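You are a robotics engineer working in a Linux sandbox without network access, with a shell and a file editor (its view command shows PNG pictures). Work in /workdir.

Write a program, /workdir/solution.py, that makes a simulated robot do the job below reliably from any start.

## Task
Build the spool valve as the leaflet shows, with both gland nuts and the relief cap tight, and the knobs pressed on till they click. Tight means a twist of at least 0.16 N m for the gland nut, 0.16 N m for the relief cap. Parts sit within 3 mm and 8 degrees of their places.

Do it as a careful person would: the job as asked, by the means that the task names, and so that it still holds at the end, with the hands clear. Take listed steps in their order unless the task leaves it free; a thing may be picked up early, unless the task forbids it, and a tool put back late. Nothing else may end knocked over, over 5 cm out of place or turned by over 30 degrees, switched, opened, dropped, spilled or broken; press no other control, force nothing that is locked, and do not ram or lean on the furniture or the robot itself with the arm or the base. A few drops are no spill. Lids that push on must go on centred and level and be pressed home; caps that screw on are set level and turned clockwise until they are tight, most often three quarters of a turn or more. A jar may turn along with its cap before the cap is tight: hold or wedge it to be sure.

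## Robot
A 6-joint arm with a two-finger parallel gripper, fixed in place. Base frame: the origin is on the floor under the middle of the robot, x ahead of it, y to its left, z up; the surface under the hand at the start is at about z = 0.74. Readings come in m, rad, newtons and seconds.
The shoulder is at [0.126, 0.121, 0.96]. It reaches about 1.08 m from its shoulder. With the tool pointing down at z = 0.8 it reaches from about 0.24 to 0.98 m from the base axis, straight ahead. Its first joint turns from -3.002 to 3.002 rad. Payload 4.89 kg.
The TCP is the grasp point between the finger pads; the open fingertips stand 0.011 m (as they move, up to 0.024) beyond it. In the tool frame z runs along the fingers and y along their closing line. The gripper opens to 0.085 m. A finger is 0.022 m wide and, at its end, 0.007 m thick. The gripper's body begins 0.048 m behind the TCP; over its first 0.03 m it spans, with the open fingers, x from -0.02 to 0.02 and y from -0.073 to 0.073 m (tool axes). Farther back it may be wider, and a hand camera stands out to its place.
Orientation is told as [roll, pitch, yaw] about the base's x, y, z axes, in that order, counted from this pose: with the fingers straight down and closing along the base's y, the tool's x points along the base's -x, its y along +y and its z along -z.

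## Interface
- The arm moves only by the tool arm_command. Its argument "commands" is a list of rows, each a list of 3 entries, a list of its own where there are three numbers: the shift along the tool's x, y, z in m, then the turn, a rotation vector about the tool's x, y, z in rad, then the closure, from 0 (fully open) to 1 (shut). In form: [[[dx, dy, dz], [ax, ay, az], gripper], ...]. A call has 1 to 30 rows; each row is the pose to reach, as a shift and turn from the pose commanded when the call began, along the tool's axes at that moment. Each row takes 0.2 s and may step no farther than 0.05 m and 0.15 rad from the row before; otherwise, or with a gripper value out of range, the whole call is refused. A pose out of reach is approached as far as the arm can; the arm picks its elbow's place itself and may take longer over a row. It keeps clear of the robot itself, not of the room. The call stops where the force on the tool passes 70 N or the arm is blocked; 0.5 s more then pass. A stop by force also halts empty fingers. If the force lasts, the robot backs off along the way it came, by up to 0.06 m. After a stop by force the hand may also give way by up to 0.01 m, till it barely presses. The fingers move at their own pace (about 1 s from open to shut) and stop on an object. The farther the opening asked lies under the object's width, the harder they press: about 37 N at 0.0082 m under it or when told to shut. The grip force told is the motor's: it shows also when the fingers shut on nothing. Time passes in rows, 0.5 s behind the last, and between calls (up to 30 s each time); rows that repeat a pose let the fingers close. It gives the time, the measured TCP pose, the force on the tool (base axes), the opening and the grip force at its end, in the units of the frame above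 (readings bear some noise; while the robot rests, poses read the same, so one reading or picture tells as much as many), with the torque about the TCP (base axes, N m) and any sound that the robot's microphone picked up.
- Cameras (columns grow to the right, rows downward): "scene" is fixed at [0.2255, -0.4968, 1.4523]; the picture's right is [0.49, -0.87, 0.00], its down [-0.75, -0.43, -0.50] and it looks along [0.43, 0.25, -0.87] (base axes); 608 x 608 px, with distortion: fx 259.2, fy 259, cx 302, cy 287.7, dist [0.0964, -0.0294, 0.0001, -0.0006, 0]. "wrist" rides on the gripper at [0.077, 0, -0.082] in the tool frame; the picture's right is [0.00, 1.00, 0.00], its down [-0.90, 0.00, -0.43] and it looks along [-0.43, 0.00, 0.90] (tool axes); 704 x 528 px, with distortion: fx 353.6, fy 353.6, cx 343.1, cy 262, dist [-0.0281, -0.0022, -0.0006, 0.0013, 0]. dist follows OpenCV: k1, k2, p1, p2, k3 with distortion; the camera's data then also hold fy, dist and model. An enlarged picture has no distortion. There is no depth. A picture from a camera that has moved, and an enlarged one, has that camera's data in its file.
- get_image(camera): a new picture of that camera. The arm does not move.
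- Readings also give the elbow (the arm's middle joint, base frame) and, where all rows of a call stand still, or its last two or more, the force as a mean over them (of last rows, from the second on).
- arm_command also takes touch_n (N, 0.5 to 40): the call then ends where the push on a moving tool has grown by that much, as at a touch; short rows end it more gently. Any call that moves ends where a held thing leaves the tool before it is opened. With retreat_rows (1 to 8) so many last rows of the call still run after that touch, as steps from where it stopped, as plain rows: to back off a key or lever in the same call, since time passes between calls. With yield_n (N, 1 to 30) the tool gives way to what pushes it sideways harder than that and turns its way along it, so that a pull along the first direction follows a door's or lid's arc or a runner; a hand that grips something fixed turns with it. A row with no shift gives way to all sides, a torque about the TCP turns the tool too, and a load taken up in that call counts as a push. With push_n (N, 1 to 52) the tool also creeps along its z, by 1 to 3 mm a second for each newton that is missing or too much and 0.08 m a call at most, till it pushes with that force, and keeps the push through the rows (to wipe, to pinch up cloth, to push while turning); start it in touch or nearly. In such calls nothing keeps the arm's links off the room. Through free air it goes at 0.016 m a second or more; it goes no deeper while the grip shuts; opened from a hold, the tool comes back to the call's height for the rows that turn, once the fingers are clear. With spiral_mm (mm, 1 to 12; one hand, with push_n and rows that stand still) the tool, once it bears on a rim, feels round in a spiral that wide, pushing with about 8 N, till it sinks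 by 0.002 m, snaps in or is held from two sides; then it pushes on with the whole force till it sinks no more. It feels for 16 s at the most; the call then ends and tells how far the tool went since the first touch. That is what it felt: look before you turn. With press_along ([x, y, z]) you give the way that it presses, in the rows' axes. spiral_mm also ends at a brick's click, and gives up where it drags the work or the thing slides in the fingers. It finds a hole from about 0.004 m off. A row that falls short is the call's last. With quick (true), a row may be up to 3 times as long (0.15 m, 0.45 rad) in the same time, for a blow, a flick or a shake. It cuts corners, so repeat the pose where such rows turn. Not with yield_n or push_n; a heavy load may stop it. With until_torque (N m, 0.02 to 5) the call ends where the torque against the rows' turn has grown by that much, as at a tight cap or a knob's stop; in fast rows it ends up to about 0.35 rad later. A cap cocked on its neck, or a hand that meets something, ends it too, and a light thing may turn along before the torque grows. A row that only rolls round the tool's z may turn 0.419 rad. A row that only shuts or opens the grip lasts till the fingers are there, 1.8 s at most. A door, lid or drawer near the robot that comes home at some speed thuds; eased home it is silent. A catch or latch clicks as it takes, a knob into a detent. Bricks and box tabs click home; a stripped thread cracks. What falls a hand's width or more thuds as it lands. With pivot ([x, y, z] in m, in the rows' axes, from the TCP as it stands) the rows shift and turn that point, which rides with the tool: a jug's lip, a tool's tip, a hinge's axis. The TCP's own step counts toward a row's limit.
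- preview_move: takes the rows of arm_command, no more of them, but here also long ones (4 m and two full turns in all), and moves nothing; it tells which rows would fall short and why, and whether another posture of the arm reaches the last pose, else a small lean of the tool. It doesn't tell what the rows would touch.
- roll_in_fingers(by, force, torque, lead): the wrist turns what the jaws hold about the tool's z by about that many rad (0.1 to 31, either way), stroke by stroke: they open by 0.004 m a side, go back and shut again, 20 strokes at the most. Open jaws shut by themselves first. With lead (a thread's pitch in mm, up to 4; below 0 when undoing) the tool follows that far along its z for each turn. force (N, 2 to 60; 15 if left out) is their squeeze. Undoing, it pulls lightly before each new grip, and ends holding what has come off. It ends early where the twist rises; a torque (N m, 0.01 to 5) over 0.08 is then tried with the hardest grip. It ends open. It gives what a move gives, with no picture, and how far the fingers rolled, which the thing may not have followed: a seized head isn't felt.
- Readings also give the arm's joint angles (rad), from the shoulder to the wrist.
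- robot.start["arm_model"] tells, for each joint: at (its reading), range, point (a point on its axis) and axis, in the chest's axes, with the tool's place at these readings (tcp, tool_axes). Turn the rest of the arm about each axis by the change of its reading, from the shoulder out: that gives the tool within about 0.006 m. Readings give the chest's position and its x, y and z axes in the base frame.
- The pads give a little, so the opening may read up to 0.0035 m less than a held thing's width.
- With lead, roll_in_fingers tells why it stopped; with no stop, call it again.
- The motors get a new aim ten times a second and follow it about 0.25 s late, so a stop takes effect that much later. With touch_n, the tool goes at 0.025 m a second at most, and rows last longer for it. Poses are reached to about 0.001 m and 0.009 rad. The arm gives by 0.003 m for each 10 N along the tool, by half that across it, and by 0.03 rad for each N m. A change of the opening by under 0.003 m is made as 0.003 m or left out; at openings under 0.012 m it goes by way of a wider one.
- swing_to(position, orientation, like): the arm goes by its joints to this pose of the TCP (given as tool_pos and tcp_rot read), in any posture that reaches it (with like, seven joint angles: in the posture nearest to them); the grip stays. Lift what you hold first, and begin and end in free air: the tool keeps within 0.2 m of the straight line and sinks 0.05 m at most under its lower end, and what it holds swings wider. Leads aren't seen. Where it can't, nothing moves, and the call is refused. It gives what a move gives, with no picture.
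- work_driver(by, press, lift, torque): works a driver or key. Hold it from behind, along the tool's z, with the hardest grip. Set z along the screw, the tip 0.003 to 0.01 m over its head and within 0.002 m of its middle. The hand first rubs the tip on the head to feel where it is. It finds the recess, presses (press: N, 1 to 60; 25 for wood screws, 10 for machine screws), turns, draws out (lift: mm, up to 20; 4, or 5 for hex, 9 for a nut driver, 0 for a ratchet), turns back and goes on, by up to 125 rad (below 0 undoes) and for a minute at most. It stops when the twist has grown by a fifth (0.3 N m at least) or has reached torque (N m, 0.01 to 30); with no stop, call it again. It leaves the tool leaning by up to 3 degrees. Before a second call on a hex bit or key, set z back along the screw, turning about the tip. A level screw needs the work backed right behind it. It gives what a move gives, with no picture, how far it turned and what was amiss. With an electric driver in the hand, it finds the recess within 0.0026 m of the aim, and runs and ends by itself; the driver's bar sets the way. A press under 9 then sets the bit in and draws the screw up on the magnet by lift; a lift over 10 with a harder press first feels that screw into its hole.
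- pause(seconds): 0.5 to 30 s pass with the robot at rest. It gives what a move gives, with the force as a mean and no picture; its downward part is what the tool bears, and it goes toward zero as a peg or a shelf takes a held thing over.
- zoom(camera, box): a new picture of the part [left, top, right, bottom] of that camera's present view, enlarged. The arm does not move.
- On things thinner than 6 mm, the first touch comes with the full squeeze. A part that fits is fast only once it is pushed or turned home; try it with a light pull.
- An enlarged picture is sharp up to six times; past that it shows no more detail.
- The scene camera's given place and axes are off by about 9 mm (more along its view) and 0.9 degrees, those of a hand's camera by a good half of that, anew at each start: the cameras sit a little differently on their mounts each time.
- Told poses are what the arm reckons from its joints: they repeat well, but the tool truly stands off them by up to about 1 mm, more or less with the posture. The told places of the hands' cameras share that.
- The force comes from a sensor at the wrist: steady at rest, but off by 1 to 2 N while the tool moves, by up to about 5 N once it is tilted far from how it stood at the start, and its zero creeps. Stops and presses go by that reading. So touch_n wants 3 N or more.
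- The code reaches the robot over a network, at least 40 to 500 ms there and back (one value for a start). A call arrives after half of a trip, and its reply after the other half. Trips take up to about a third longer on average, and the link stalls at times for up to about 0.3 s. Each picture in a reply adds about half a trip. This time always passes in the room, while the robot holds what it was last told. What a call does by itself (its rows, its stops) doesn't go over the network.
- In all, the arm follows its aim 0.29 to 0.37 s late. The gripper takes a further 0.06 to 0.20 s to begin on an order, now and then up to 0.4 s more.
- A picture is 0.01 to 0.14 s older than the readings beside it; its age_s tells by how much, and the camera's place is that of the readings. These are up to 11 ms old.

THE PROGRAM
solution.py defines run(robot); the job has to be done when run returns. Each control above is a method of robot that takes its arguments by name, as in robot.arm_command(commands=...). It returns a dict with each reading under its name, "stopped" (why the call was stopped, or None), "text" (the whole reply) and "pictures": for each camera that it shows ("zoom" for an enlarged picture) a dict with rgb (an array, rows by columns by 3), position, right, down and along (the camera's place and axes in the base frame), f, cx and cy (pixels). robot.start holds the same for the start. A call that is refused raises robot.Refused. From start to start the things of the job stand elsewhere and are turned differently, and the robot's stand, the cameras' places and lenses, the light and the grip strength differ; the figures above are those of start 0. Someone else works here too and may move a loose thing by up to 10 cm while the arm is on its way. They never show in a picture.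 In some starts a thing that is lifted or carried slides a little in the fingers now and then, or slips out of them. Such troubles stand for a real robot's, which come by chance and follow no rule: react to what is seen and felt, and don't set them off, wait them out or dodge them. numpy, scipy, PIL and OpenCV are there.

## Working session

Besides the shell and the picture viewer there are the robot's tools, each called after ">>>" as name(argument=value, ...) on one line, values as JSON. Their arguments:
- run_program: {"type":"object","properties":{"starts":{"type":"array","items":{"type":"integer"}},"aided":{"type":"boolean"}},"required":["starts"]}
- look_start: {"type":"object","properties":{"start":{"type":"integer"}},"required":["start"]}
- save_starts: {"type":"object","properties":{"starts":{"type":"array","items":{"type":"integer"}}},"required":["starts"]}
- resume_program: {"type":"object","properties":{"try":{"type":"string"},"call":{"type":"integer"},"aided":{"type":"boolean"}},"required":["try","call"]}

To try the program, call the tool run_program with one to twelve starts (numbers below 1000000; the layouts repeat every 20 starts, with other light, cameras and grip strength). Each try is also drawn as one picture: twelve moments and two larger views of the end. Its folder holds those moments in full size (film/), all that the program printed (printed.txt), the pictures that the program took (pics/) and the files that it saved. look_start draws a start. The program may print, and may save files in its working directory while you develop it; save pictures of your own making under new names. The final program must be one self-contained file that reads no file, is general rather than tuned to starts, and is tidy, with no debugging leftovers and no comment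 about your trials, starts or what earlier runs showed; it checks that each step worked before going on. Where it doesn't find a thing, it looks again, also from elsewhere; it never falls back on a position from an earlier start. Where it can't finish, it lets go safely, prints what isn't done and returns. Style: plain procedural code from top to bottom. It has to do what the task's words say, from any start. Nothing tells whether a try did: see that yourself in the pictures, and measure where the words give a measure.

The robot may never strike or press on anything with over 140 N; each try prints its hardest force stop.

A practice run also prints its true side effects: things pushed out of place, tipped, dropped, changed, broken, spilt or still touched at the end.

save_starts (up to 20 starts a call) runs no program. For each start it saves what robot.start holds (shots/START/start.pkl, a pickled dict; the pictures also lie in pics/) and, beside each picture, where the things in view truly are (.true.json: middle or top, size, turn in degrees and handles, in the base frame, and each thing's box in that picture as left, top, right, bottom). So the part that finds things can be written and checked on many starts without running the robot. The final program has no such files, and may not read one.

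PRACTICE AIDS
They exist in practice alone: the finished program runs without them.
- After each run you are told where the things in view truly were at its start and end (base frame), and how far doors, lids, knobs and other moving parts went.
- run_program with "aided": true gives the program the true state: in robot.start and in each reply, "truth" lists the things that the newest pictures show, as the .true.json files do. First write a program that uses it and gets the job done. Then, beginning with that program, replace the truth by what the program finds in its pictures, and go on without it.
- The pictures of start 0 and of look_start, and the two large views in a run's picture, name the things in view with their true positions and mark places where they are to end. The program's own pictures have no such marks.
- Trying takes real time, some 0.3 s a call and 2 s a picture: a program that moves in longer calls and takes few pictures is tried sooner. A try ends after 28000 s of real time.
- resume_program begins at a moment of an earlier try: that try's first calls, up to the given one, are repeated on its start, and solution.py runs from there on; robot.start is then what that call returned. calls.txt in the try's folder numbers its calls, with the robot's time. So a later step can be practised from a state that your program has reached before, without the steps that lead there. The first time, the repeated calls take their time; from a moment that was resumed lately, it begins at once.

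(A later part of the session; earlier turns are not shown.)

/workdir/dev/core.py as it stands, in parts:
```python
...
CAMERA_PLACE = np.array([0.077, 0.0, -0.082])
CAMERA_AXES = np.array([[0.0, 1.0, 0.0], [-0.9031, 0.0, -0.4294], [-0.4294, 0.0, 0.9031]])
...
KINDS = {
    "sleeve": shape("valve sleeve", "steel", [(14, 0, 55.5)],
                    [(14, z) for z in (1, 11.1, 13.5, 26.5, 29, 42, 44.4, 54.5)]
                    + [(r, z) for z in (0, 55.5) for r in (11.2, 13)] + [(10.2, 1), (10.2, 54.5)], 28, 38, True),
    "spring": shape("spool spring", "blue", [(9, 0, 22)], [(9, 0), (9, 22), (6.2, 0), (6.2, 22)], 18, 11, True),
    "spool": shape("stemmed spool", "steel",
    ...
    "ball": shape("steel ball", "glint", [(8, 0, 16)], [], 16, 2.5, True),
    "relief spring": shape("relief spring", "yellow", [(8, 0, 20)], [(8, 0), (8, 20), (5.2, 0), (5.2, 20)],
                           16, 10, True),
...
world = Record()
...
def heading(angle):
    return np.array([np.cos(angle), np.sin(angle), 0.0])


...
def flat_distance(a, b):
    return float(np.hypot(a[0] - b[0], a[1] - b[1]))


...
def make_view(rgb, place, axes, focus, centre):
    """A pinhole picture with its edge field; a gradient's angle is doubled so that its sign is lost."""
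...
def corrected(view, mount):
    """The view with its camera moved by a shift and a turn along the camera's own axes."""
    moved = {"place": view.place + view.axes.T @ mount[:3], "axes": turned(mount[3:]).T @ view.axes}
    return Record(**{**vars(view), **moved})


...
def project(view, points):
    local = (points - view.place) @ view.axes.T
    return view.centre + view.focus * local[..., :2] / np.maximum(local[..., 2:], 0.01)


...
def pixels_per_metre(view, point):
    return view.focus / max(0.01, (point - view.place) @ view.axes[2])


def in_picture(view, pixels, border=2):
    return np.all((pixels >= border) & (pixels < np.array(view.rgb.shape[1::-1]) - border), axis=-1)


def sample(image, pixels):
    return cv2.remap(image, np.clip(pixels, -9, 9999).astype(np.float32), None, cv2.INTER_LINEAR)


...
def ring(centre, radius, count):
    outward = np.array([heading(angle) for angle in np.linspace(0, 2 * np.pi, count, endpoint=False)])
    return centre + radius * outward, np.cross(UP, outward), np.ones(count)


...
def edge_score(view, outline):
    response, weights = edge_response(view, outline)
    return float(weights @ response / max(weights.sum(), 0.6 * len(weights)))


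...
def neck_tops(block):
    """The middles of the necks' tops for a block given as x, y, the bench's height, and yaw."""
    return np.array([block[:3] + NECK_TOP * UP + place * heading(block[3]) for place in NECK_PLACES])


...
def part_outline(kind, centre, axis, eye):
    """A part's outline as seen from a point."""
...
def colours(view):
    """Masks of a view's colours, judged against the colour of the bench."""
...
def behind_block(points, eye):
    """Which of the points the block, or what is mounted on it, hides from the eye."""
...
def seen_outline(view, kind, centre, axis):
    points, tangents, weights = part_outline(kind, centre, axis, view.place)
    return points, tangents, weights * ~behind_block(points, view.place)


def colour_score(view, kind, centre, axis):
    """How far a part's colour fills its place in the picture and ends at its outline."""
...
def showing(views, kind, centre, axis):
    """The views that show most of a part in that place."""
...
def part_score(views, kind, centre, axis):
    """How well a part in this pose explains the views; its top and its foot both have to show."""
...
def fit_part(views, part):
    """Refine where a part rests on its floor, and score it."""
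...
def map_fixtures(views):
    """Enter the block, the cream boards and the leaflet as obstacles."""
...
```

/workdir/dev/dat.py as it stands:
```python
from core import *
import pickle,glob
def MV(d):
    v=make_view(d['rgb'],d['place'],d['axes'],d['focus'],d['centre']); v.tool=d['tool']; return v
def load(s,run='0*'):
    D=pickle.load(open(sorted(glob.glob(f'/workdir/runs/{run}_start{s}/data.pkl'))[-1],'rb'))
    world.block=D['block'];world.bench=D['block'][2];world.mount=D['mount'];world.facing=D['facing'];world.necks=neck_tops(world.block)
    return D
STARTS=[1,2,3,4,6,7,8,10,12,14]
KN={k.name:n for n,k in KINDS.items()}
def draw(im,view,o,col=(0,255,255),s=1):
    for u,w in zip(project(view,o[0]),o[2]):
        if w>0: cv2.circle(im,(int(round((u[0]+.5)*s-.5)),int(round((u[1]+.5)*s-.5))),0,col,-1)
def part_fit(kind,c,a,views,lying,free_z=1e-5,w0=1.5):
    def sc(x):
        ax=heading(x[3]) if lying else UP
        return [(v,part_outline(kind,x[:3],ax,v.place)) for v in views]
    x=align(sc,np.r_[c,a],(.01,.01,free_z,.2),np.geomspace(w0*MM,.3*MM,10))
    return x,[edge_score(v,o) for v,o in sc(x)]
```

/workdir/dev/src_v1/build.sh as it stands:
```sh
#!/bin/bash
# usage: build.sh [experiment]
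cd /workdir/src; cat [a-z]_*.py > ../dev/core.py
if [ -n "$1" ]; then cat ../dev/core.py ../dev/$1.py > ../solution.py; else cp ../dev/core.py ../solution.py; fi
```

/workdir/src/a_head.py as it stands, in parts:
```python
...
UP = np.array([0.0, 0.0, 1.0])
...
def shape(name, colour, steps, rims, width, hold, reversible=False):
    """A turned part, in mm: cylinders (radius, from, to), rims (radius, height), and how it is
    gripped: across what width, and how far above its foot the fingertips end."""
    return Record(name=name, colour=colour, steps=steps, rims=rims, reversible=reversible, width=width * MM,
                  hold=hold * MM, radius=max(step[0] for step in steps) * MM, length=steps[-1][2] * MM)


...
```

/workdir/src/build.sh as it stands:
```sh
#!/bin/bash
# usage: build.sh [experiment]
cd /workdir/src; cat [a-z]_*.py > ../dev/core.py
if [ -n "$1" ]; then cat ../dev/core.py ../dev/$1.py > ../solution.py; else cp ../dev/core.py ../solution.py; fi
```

```bash
cd /workdir; cat > dev/raw.py <<'EOF'
"""offline: rebuild views from a run's raw pictures"""
from core import *
import json,glob,re
def setup(run):
    l=[x for x in open(f'/workdir/runs/{run}/log.txt') if 'calibrated' in x][0]
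    b,m=[np.array(x.split(),float) for x in re.findall(r'\[([^\]]*)\]',l)[1:3]]
    world.block,world.bench,world.mount=b,b[2],m
    f=b[3]+np.pi/2
    world.facing=f+np.pi*(heading(f)@b[:3]<0); world.necks=neck_tops(b); world.mounted=[];world.parts=[];world.setbacks=[]
    world.ncal=int(l[1:].split()[0])
def raw(run,n):
    p=f'/workdir/runs/{run}/pics/{n:03d}_zoom'
    j=json.load(open(p+'.json')); rgb=cv2.imread(p+'.png')[...,::-1].copy()
    L,_,R=np.linalg.svd([j['right'],j['down'],j['along']])
    v=make_view(rgb,np.array(j['position']),L@R,j['f'],(j['cx'],j['cy']))
    ta=v.axes.T@CAMERA_AXES; v.tool=(v.place-ta@CAMERA_PLACE,ta); v.n=n
    return corrected(v,world.mount)
def numbers(run): return sorted(int(f.split('/')[-1].split('_')[0]) for f in glob.glob(f'/workdir/runs/{run}/pics/*_zoom.png'))
def survey_views(run):
    L=open(f'/workdir/runs/{run}/log.txt').read().splitlines()
    end=int([x for x in L if 'parts (cpu' in x][0][1:].split()[0])
    N=numbers(run)
    cal=[raw(run,n) for n in N if n<=world.ncal][-10:]; S=[raw(run,n) for n in N if world.ncal<n<=end]
    px=np.vstack([v.rgb[::8,::8].reshape(-1,3) for v in S]); world.bench_colour=np.median(np.log(px+8.),0)
    map_fixtures(S)
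    return cal,S
EOF
cat > dev/k1.py <<'EOF'
from raw import *
for run in ['020_start2','020_start3','020_start5','020_start4']:
    setup(run); survey_views(run)
    for f in sorted(glob.glob(f'/workdir/runs/{run}/v*_bore_*.jpg')):
        n=int(f.split('/')[-1][1:4]); kind=f.split('_')[-1][:-4].replace('reliefs','relief s')
        v=raw(run,n); sh=KINDS[kind]
        mouth=min(world.necks,key=lambda p:flat_distance(p,v.place))
        px=project(v,np.array([ring(mouth,s*sh.radius,40)[0] for s in np.linspace(0.4,1.1,8)]))
        share=sample(colours(v)[sh.colour].astype(np.float32),px).mean()
        light=v.rgb.mean(2).astype(np.float32)
        around=np.median(sample(light,project(v,ring(mouth,0.02,40)[0])[None]))
        inner=sample(light,px[:5])
        print(run,n,kind,'share %.2f'%share,'dark %.2f'%(np.percentile(inner,20)/around),'around %.0f'%around, 'contrast %.2f'%(np.percentile(inner,20)/np.median(sample(light,project(v,ring(mouth,0.0012,20)[0])[None]))))
EOF
src/build.sh dbg; cd dev; python3 k1.py
```

```text
Traceback (most recent call last):
  File "/workdir/dev/k1.py", line 6, in <module>
    v=raw(run,n); sh=KINDS[kind]
  File "/workdir/dev/raw.py", line 13, in raw
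    j=json.load(open(p+'.json')); rgb=cv2.imread(p+'.png')[...,::-1].copy()
                ~~~~^^^^^^^^^^^
FileNotFoundError: [Errno 2] No such file or directory: '/workdir/runs/020_start2/pics/110_zoom.json'
```

```bash
cd /workdir; ls runs/020_start2/pics | grep png | tr '\n' ' '; head -30 runs/020_start2/calls.txt | cut -c1-100; grep -n zoom runs/020_start2/calls.txt | head -50 | cut -c1-30 | tr '\n' ';'
```

```text
000_scene.png 000_wrist.png 002_zoom.png 003_zoom.png 008_zoom.png 010_zoom.png 013_zoom.png 015_zoom.png 018_zoom.png 020_zoom.png 023_zoom.png 025_zoom.png 028_zoom.png 031_zoom.png 033_zoom.png 036_zoom.png 038_zoom.png 040_zoom.png 043_zoom.png 045_zoom.png 048_zoom.png 050_zoom.png 053_zoom.png 055_zoom.png 058_zoom.png 060_zoom.png 063_zoom.png 065_zoom.png 069_zoom.png 073_zoom.png 076_zoom.png 090_zoom.png 095_zoom.png 098_zoom.png 113_zoom.png 118_zoom.png 121_zoom.png 135_zoom.png 137_zoom.png 141_zoom.png 144_zoom.png 151_zoom.png 153_zoom.png 155_zoom.png 160_zoom.png 163_zoom.png 170_zoom.png 172_zoom.png 185_zoom.png 187_zoom.png 189_zoom.png 192_zoom.png 195_zoom.png 198_zoom.png 202_zoom.png 205_zoom.png 218_zoom.png 231_zoom.png 236_zoom.png 239_zoom.png 251_zoom.png 255_zoom.png 258_zoom.png 342_zoom.png 351_zoom.png 353_zoom.png 355_zoom.png 357_zoom.png 361_zoom.png 364_zoom.png 448_zoom.png 452_zoom.png 455_zoom.png 477_zoom.png 481_zoom.png 484_zoom.png 505_zoom.png 507_zoom.png 511_zoom.png 514_zoom.png 520_zoom.png 522_zoom.png 524_zoom.png 529_zoom.png 532_zoom.png 539_zoom.png 541_zoom.png 545_zoom.png 548_zoom.png 561_zoom.png 565_zoom.png 568_zoom.png 1 3.5 s arm_command
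2 3.7 s zoom
3 12.1 s zoom
4 17.0 s arm_command
5 18.8 s arm_command
6 18.9 s zoom
7 22.9 s arm_command
8 23.1 s zoom
9 25.9 s arm_command
10 26.0 s zoom
11 30.2 s arm_command
12 30.4 s zoom
13 33.5 s arm_command
14 33.7 s zoom
15 37.9 s arm_command
16 38.0 s zoom
17 41.6 s arm_command
18 41.7 s zoom
19 45.9 s arm_command
20 46.0 s zoom
21 50.2 s arm_command
22 50.4 s zoom
23 56.5 s arm_command
24 56.6 s zoom
25 59.1 s arm_command
26 59.3 s zoom
27 61.8 s arm_command
28 61.9 s zoom
29 64.3 s arm_command
30 64.4 s zoom
2:2 3.7 s zoom;3:3 12.1 s zoom;6:6 18.9 s zoom;8:8 23.1 s zoom;10:10 26.0 s zoom;12:12 30.4 s zoom;14:14 33.7 s zoom;16:16 38.0 s zoom;18:18 41.7 s zoom;20:20 46.0 s zoom;22:22 50.4 s zoom;24:24 56.6 s zoom;26:26 59.3 s zoom;28:28 61.9 s zoom;30:30 64.4 s zoom;32:32 66.8 s zoom;34:34 69.3 s zoom;36:36 71.8 s zoom;38:38 74.4 s zoom;40:40 77.2 s zoom;42:42 79.9 s zoom;44:44 82.4 s zoom;46:46 85.0 s zoom;48:48 87.7 s zoom;50:50 90.5 s zoom;52:52 94.1 s zoom;55:55 101.1 s zoom;58:58 109.4 s zoom;60:60 144.0 s zoom;72:72 168.8 s zoom;76:76 176.0 s zoom;79:79 181.7 s zoom;91:91 213.4 s zoom;95:95 220.1 s zoom;98:98 224.6 s zoom;110:110 263.5 s zoom;112:112 266.5 s zoom;116:116 272.3 s zoom;119:119 275.8 s zoom;125:125 283.8 s zoom;127:127 285.7 s zoom;129:129 289.7 s zoom;133:133 295.9 s zoom;136:136 300.0 s zoom;142:142 307.9 s zoom;144:144 312.5 s zoom;156:156 337.4 s zoom;158:158 339.7 s zoom;160:160 341.9 s zoom;162:162 346.6 s zoom;
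```

```bash
cd /workdir/dev; python3 - <<'EOF'
s=open('raw.py').read()
s=s.replace("    p=f'/workdir/runs/{run}/pics/{n:03d}_zoom'\n","    p=f'/workdir/runs/{run}/pics/{files(run)[numbers(run).index(n)]:03d}_zoom'\n")
s=s.replace("def numbers(run): return","def numbers(run): return [int(l.split()[0]) for l in open(f'/workdir/runs/{run}/calls.txt') if 'zoom' in l]\ndef files(run): return")
open('raw.py','w').write(s)
EOF
python3 k1.py
```

```text
020_start2 110 spring share 0.00 dark 0.54 around 96 contrast 0.73
020_start2 125 spring share 0.33 dark 0.10 around 98 contrast 0.32
020_start2 127 spring share 0.00 dark 0.52 around 87 contrast 0.70
020_start2 142 spring share 0.38 dark 0.08 around 92 contrast 0.35
020_start2 458 ball share 0.00 dark 0.34 around 115 contrast 0.71
020_start2 473 ball share 0.00 dark 0.05 around 128 contrast 0.13
020_start2 475 relief spring share 0.00 dark 0.05 around 126 contrast 0.13
020_start2 491 relief spring share 0.40 dark 0.16 around 122 contrast 0.90
020_start3 122 spring share 0.00 dark 0.41 around 105 contrast 0.82
020_start3 137 spring share 0.37 dark 0.06 around 114 contrast 0.38
020_start3 139 spring share 0.00 dark 0.39 around 104 contrast 0.89
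020_start3 154 spring share 0.42 dark 0.08 around 111 contrast 0.47
020_start3 440 ball share 0.00 dark 0.39 around 112 contrast 0.77
020_start3 455 ball share 0.00 dark 0.08 around 118 contrast 0.16
020_start3 457 relief spring share 0.00 dark 0.08 around 116 contrast 0.14
020_start3 686 relief spring share 0.36 dark 0.20 around 114 contrast 0.78
020_start5 95 spring share 0.00 dark 0.53 around 85 contrast 0.83
020_start5 134 spring share 0.35 dark 0.11 around 89 contrast 0.37
020_start5 136 spring share 0.00 dark 0.50 around 87 contrast 0.82
020_start5 151 spring share 0.39 dark 0.11 around 95 contrast 0.43
020_start5 427 ball share 0.00 dark 0.37 around 104 contrast 0.79
020_start5 442 ball share 0.00 dark 0.03 around 105 contrast 0.07
020_start5 444 relief spring share 0.00 dark 0.03 around 114 contrast 0.07
020_start5 460 relief spring share 0.41 dark 0.20 around 118 contrast 0.91
020_start4 97 spring share 0.00 dark 0.43 around 107 contrast 0.84
020_start4 112 spring share 0.57 dark 0.08 around 102 contrast 0.44
020_start4 114 spring share 0.00 dark 0.39 around 101 contrast 0.81
020_start4 129 spring share 0.50 dark 0.05 around 89 contrast 0.33
```

```bash
cd /workdir/dev; grep -n -i "relief" ../runs/020_start3/log.txt | cut -c1-260 | grep -v "parts (cpu" | head -30; python3 - <<'EOF'
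import json,glob
for f in glob.glob('/workdir/shots/3/*.true.json')+glob.glob('/workdir/shots/3/pics/*.true.json'):
    d=json.load(open(f))
    T=d if isinstance(d,list) else d.get('things',d)
    for t in T:
        if 'spring' in t['name']: print(f,t)
EOF
cat > k2.py <<'EOF'
from raw import *
run='020_start3';setup(run); cal,S=survey_views(run)
c=np.array([0.687,-0.453,world.bench+0.018]);V=S+cal
sh=showing(V,'relief spring',c,UP)
p=fit_part(sh,Record(kind='relief spring',centre=c,axis=UP));print(p)
ims=[]
for v in V:
    if in_picture(v,project(v,p.centre)):
        o=seen_outline(v,p.kind,p.centre,p.axis)
        print(v.n,any(v is x for x in sh),'vis %.2f'%(o[2].sum()/part_outline(p.kind,p.centre,p.axis,v.place)[2].sum()),'edge %.2f'%edge_score(v,o),'col %.2f'%colour_score(v,p.kind,p.centre,p.axis),'part %.2f'%part_score([v],p.kind,p.centre,p.axis), 'px/mm %.1f'%(pixels_per_metre(v,c)/1000))
        u=project(v,p.centre).astype(int); r=int(0.03*pixels_per_metre(v,c))
        im=v.rgb[...,::-1].copy(); m=colours(v)['yellow']
        im2=im.copy(); im2[m]=(255,0,255)
        for q,w in zip(project(v,o[0]),o[2]):
            if w>0: cv2.circle(im2,tuple(np.rint(q).astype(int).tolist()),0,(0,255,0),-1)
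        for I in (im,im2):
            I=cv2.copyMakeBorder(I,r,r,r,r,0)[u[1]:u[1]+2*r,u[0]:u[0]+2*r]; I=cv2.resize(I,(220,220)); cv2.putText(I,str(v.n),(3,14),0,.5,(0,255,255)); ims.append(I)
while len(ims)%8: ims.append(ims[0]*0)
cv2.imwrite('/workdir/pics/k2.png',np.vstack([np.hstack(ims[i:i+8]) for i in range(0,len(ims),8)]))
EOF
python3 k2.py
```

```text
172:[457 857]  bore relief spring True share 0.000
173:[457 857]  MOUNT relief spring 2
178:[548 857]   pick relief spring (687.2 -452.9 758.4) ax [0. 0. 1.] s=0.44
180:[552 857]    close relief spring (686.9 -453.4 758.4) ax [0. 0. 1.] s=0.77 rival 0.57 moved (-0.3 -0.6 0.0)  true[relief spring err (0.9 -1.4 0.4) tilt 0 yaw -19.0]
182:[555 857]    close relief spring (686.5 -453.3 758.4) ax [0. 0. 1.] s=0.29 rival 0.12 moved (-0.4 0.2 0.0)  true[relief spring err (0.5 -1.3 0.4) tilt 0 yaw -19.0]
190:[656 857]   pick relief spring (687.2 -452.8 758.4) ax [0. 0. 1.] s=0.44
192:[660 857]    close relief spring (687.1 -453.5 758.4) ax [0. 0. 1.] s=0.77 rival 0.59 moved (-0.1 -0.7 0.0)  true[relief spring err (1.1 -1.5 0.4) tilt 0 yaw -19.0]
195:[670 1200]   put relief spring (626.5 -287.3 750.4) ax [-0. -0.  1.] s=0.70
196:[670 1200]   pick relief spring (626.5 -287.3 750.4) ax [-0. -0.  1.] s=0.70
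198:[672 1200]    close relief spring (626.7 -288.3 750.4) ax [0. 0. 1.] s=0.82 rival 0.34 moved (0.2 -1.0 0.0)  true[relief spring err (-0.3 -0.3 0.4) tilt 0 yaw -164.0]
200:[676 1200]    note relief spring (0.0 0.0 24.5) lean -0.000 d (0.0 0.0 0.0) 0.000 seen-off (-3.1 -0.2 3.9) s=0.72  true[relief spring err (0.2 -0.4 0.4) tilt 0 yaw -164.0]
201:[680 1200]   check relief spring (0.1 0.0 24.2) lean 0.011 d (0.1 0.0 -0.3) 0.011 seen-off (-3.0 -0.2 3.9) s=0.74  true[relief spring err (1.3 0.1 0.9) tilt 0 yaw 106.0]
203:[686 1219]   bore relief spring True share 0.514
218:[706 1248]    close cap (547.1 -340.2 752.4) ax [0. 0. 1.] s=0.64 rival 0.53 moved (0.0 -0.3 0.0)  true[relief cap err (0.1 -0.2 0.4) tilt 0 yaw -116.0]
220:[710 1248]    note cap (0.0 0.0 19.5) lean -0.000 d (0.0 0.0 0.0) 0.000 seen-off (0.0 -0.3 1.2) s=0.55  true[relief cap err (0.7 -1.1 1.1) tilt 0 yaw -116.0]
221:[713 1248]   check cap (-0.0 0.0 19.5) lean -0.000 d (-0.0 0.0 -0.0) -0.000 seen-off (0.0 -0.3 1.2) s=0.58  true[relief cap err (0.2 -1.2 0.3) tilt 0 yaw -116.0]
/workdir/shots/3/pics/000_wrist.true.json {'name': 'spool spring', 'centre': [0.684, -0.19, 0.751], 'size': [0.018, 0.018, 0.022], 'yaw': 171.0, 'tilt': 0, 'foot_top_z': [0.74, 0.762], 'box': [211, 251, 230, 271]}
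/workdir/shots/3/pics/000_wrist.true.json {'name': 'spool spring', 'centre': [0.882, -0.45, 0.751], 'size': [0.018, 0.018, 0.022], 'yaw': -61.0, 'tilt': 0, 'foot_top_z': [0.74, 0.762], 'box': [69, 363, 90, 382]}
/workdir/shots/3/pics/000_scene.true.json {'name': 'spool spring', 'centre': [0.684, -0.19, 0.751], 'size': [0.018, 0.018, 0.022], 'yaw': 171.0, 'tilt': 0, 'foot_top_z': [0.74, 0.762], 'box': [274, 256, 280, 265]}
/workdir/shots/3/pics/000_scene.true.json {'name': 'spool spring', 'centre': [0.882, -0.45, 0.751], 'size': [0.018, 0.018, 0.022], 'yaw': -61.0, 'tilt': 0, 'foot_top_z': [0.74, 0.762], 'box': [367, 238, 374, 247]}
namespace(kind='relief spring', centre=array([ 0.68679568, -0.45288311,  0.7584    ]), axis=array([0., 0., 1.]), score=0.2976281572535686, placed=False)
36 True vis 0.75 edge 0.60 col 0.00 part 0.02 px/mm 1.5
38 True vis 0.71 edge 0.40 col 0.15 part 0.07 px/mm 1.5
44 False vis 0.70 edge 0.24 col 0.12 part 0.04 px/mm 1.7
46 True vis 0.74 edge 0.49 col 0.00 part 0.02 px/mm 1.7
52 True vis 1.00 edge 0.78 col 0.88 part 0.69 px/mm 2.5
55 True vis 1.00 edge 0.75 col 0.84 part 0.65 px/mm 2.2
2 False vis 0.17 edge 0.11 col 0.00 part 0.02 px/mm 0.7
3 False vis 0.17 edge 0.11 col 0.00 part 0.02 px/mm 2.0
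6 True vis 1.00 edge 0.82 col 0.73 part 0.60 px/mm 2.6
8 True vis 0.77 edge 0.68 col 0.09 part 0.06 px/mm 2.2
10 True vis 0.75 edge 0.64 col 0.25 part 0.18 px/mm 2.6
12 False vis 0.00 edge 0.00 col 0.00 part 0.38 px/mm 2.2
14 True vis 0.70 edge 0.61 col 0.17 part 0.13 px/mm 2.0
16 True vis 0.82 edge 0.71 col 0.14 part 0.09 px/mm 2.3
18 False vis 0.47 edge 0.32 col 0.04 part 0.02 px/mm 2.3
20 False vis 0.14 edge 0.10 col 0.00 part 0.02 px/mm 2.0
```

View /workdir/pics/k2.png

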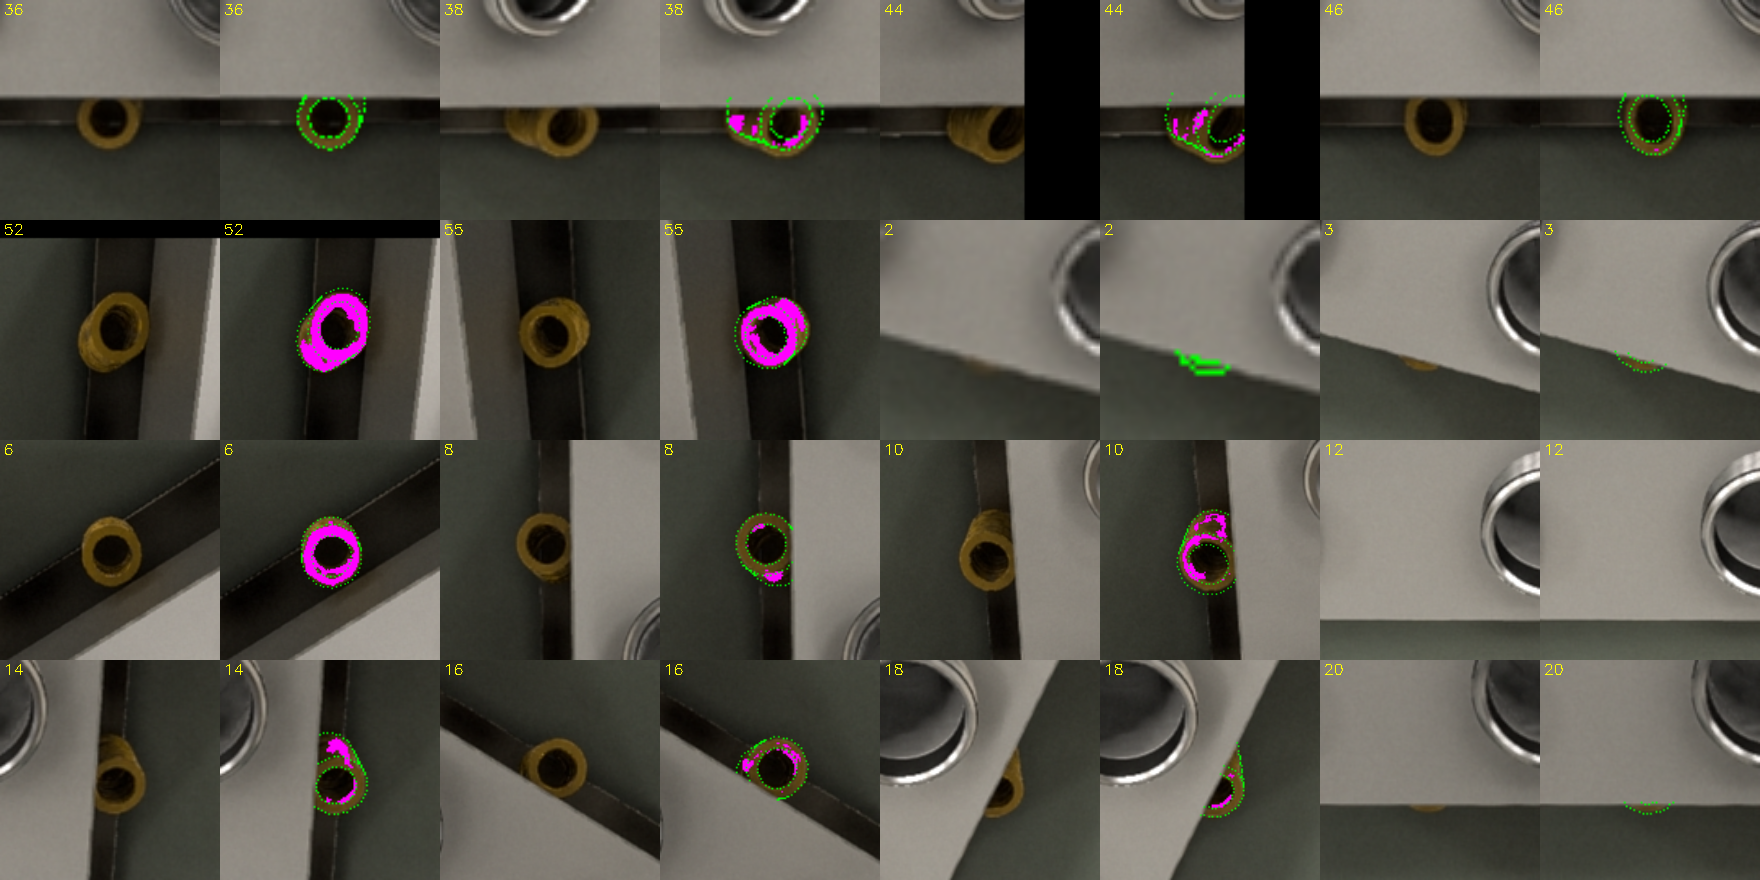

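```bash
cd /workdir/dev; cat > k3.py <<'EOF'
from dat import *
import raw as RW
def stats(V,kind,c,axis,tag):
    R=[];
    for v in V:
        if not in_picture(v,project(v,c),25): continue
        pts=part_outline(kind,c,axis,v.place)[0]
        if behind_block(pts,v.place).mean()>0.35: continue
        inner=np.zeros(v.rgb.shape[:2],np.uint8); cv2.fillConvexPoly(inner,cv2.convexHull(np.rint(project(v,pts)).astype(np.int32)),1)
        light=np.log(cv2.GaussianBlur(v.rgb,(0,0),1.0).astype(np.float32)+8)-world.bench_colour
        red,blue,level=light[...,0]-light[...,1],light[...,2]-light[...,1],light.mean(2)
        m=(inner>0)&(blue<-0.3)&(red>0.05)
        if m.sum()>20: R.append(np.c_[red[m],blue[m],level[m]])
    if R:
        R=np.vstack(R); q=(5,25,50,75,95)
        print(tag,'%-14s'%kind,'blue',np.round(np.percentile(R[:,1],q),2),'hue',np.round(np.percentile(-R[:,0]/R[:,1],q),2),'lvl %.2f'%np.median(R[:,2]))
out=[]
for kind in ('relief spring','plunger','nut'):
  for s in STARTS:
    D=load(s,'017');world.mounted=[];V=[MV(d) for d in D['survey']]
    world.bench_colour=np.median(np.log(np.concatenate([v.rgb[::8,::8].reshape(-1,3) for v in V])+8.),0)
    for t in [t for t in D['truth'] if KN.get(t['name'])==kind][:1]:
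        stats(V,kind,np.array(t['centre']),UP if t['tilt']<45 else heading(np.radians(t['yaw'])),'%2d'%s)
run='020_start3';RW.setup(run); cal,S=RW.survey_views(run)
for v in S+cal: stats([v],'relief spring',np.array([0.6868,-0.4529,0.7584]),UP,'v%d'%v.n)
EOF
python3 k3.py
```

```text
 1 relief spring  blue [-1.33 -1.17 -1.05 -0.82 -0.45] hue [0.22 0.24 0.27 0.33 0.45] lvl 0.09
 2 relief spring  blue [-1.38 -1.18 -1.03 -0.82 -0.43] hue [0.21 0.24 0.27 0.33 0.54] lvl -0.10
 3 relief spring  blue [-0.94 -0.81 -0.72 -0.61 -0.39] hue [0.31 0.34 0.38 0.45 0.79] lvl -0.88
 4 relief spring  blue [-1.42 -1.28 -1.17 -0.89 -0.43] hue [0.2  0.22 0.24 0.3  0.43] lvl 0.05
 6 relief spring  blue [-1.35 -1.19 -1.06 -0.87 -0.45] hue [0.22 0.25 0.28 0.34 0.53] lvl -0.04
 7 relief spring  blue [-1.38 -1.22 -1.09 -0.84 -0.44] hue [0.21 0.23 0.26 0.33 0.6 ] lvl -0.04
 8 relief spring  blue [-1.4  -1.18 -1.   -0.84 -0.45] hue [0.23 0.26 0.28 0.31 0.39] lvl -0.15
10 relief spring  blue [-1.41 -1.18 -0.98 -0.82 -0.45] hue [0.23 0.26 0.29 0.33 0.42] lvl -0.32
12 relief spring  blue [-1.26 -1.08 -0.96 -0.78 -0.47] hue [0.24 0.26 0.3  0.35 0.48] lvl -0.23
14 relief spring  blue [-1.38 -1.2  -1.05 -0.82 -0.41] hue [0.2  0.23 0.26 0.33 0.6 ] lvl -0.13
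 1 plunger        blue [-0.77 -0.72 -0.68 -0.51 -0.37] hue [0.65 0.71 0.74 0.8  0.95] lvl -0.65
 2 plunger        blue [-0.8  -0.73 -0.69 -0.53 -0.36] hue [0.63 0.67 0.71 0.77 0.89] lvl -0.47
 3 plunger        blue [-0.72 -0.69 -0.67 -0.52 -0.36] hue [0.69 0.71 0.73 0.82 0.93] lvl -0.39
 6 plunger        blue [-0.7  -0.68 -0.67 -0.61 -0.4 ] hue [0.72 0.75 0.77 0.8  0.94] lvl -0.43
 7 plunger        blue [-0.71 -0.67 -0.64 -0.53 -0.36] hue [0.69 0.73 0.79 0.82 0.95] lvl -0.47
 8 plunger        blue [-0.72 -0.71 -0.69 -0.57 -0.35] hue [0.68 0.72 0.73 0.8  0.97] lvl -0.61
10 plunger        blue [-0.7  -0.67 -0.64 -0.47 -0.34] hue [0.7  0.73 0.76 0.85 0.98] lvl -0.37
12 plunger        blue [-0.79 -0.68 -0.63 -0.5  -0.35] hue [0.53 0.65 0.73 0.77 0.93] lvl -0.24
14 plunger        blue [-0.75 -0.72 -0.68 -0.53 -0.36] hue [0.66 0.69 0.73 0.79 0.92] lvl -0.57
 1 nut            blue [-0.78 -0.74 -0.72 -0.64 -0.44] hue [0.34 0.39 0.41 0.42 0.5 ] lvl -0.31
 2 nut            blue [-0.77 -0.74 -0.72 -0.68 -0.46] hue [0.37 0.39 0.4  0.41 0.47] lvl -0.16
 3 nut            blue [-0.78 -0.76 -0.75 -0.72 -0.5 ] hue [0.38 0.39 0.4  0.42 0.49] lvl -0.38
 4 nut            blue [-0.77 -0.73 -0.71 -0.66 -0.47] hue [0.34 0.39 0.41 0.43 0.47] lvl -0.24
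 6 nut            blue [-0.76 -0.73 -0.72 -0.65 -0.46] hue [0.35 0.39 0.4  0.42 0.48] lvl -0.20
 7 nut            blue [-0.75 -0.74 -0.72 -0.7  -0.45] hue [0.39 0.4  0.41 0.43 0.52] lvl -0.41
 8 nut            blue [-0.78 -0.77 -0.76 -0.72 -0.46] hue [0.39 0.4  0.42 0.43 0.5 ] lvl -0.37
10 nut            blue [-0.74 -0.73 -0.71 -0.69 -0.47] hue [0.38 0.39 0.4  0.42 0.51] lvl -0.40
12 nut            blue [-0.75 -0.73 -0.72 -0.63 -0.42] hue [0.31 0.38 0.4  0.41 0.46] lvl -0.17
14 nut            blue [-0.78 -0.75 -0.73 -0.67 -0.44] hue [0.36 0.39 0.4  0.42 0.49] lvl -0.28
v36 relief spring  blue [-0.78 -0.7  -0.61 -0.49 -0.31] hue [0.35 0.38 0.42 0.51 0.87] lvl -0.67
v38 relief spring  blue [-0.97 -0.83 -0.75 -0.57 -0.38] hue [0.31 0.34 0.38 0.48 0.93] lvl -0.82
v46 relief spring  blue [-0.79 -0.7  -0.64 -0.51 -0.31] hue [0.34 0.38 0.41 0.51 0.86] lvl -0.64
v52 relief spring  blue [-1.23 -1.08 -0.94 -0.7  -0.38] hue [0.24 0.26 0.3  0.39 0.68] lvl -0.69
v55 relief spring  blue [-1.27 -1.04 -0.9  -0.73 -0.4 ] hue [0.23 0.27 0.31 0.38 0.68] lvl -0.67
v6 relief spring  blue [-1.21 -1.02 -0.86 -0.67 -0.4 ] hue [0.24 0.28 0.32 0.4  0.67] lvl -0.64
v8 relief spring  blue [-0.91 -0.77 -0.65 -0.47 -0.32] hue [0.32 0.36 0.41 0.53 0.93] lvl -0.71
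v10 relief spring  blue [-0.94 -0.84 -0.74 -0.59 -0.36] hue [0.3  0.33 0.37 0.45 0.76] lvl -0.64
v14 relief spring  blue [-0.97 -0.82 -0.71 -0.51 -0.34] hue [0.3  0.34 0.39 0.49 0.8 ] lvl -0.72
v16 relief spring  blue [-0.91 -0.81 -0.71 -0.51 -0.33] hue [0.32 0.35 0.39 0.49 0.84] lvl -0.65
```

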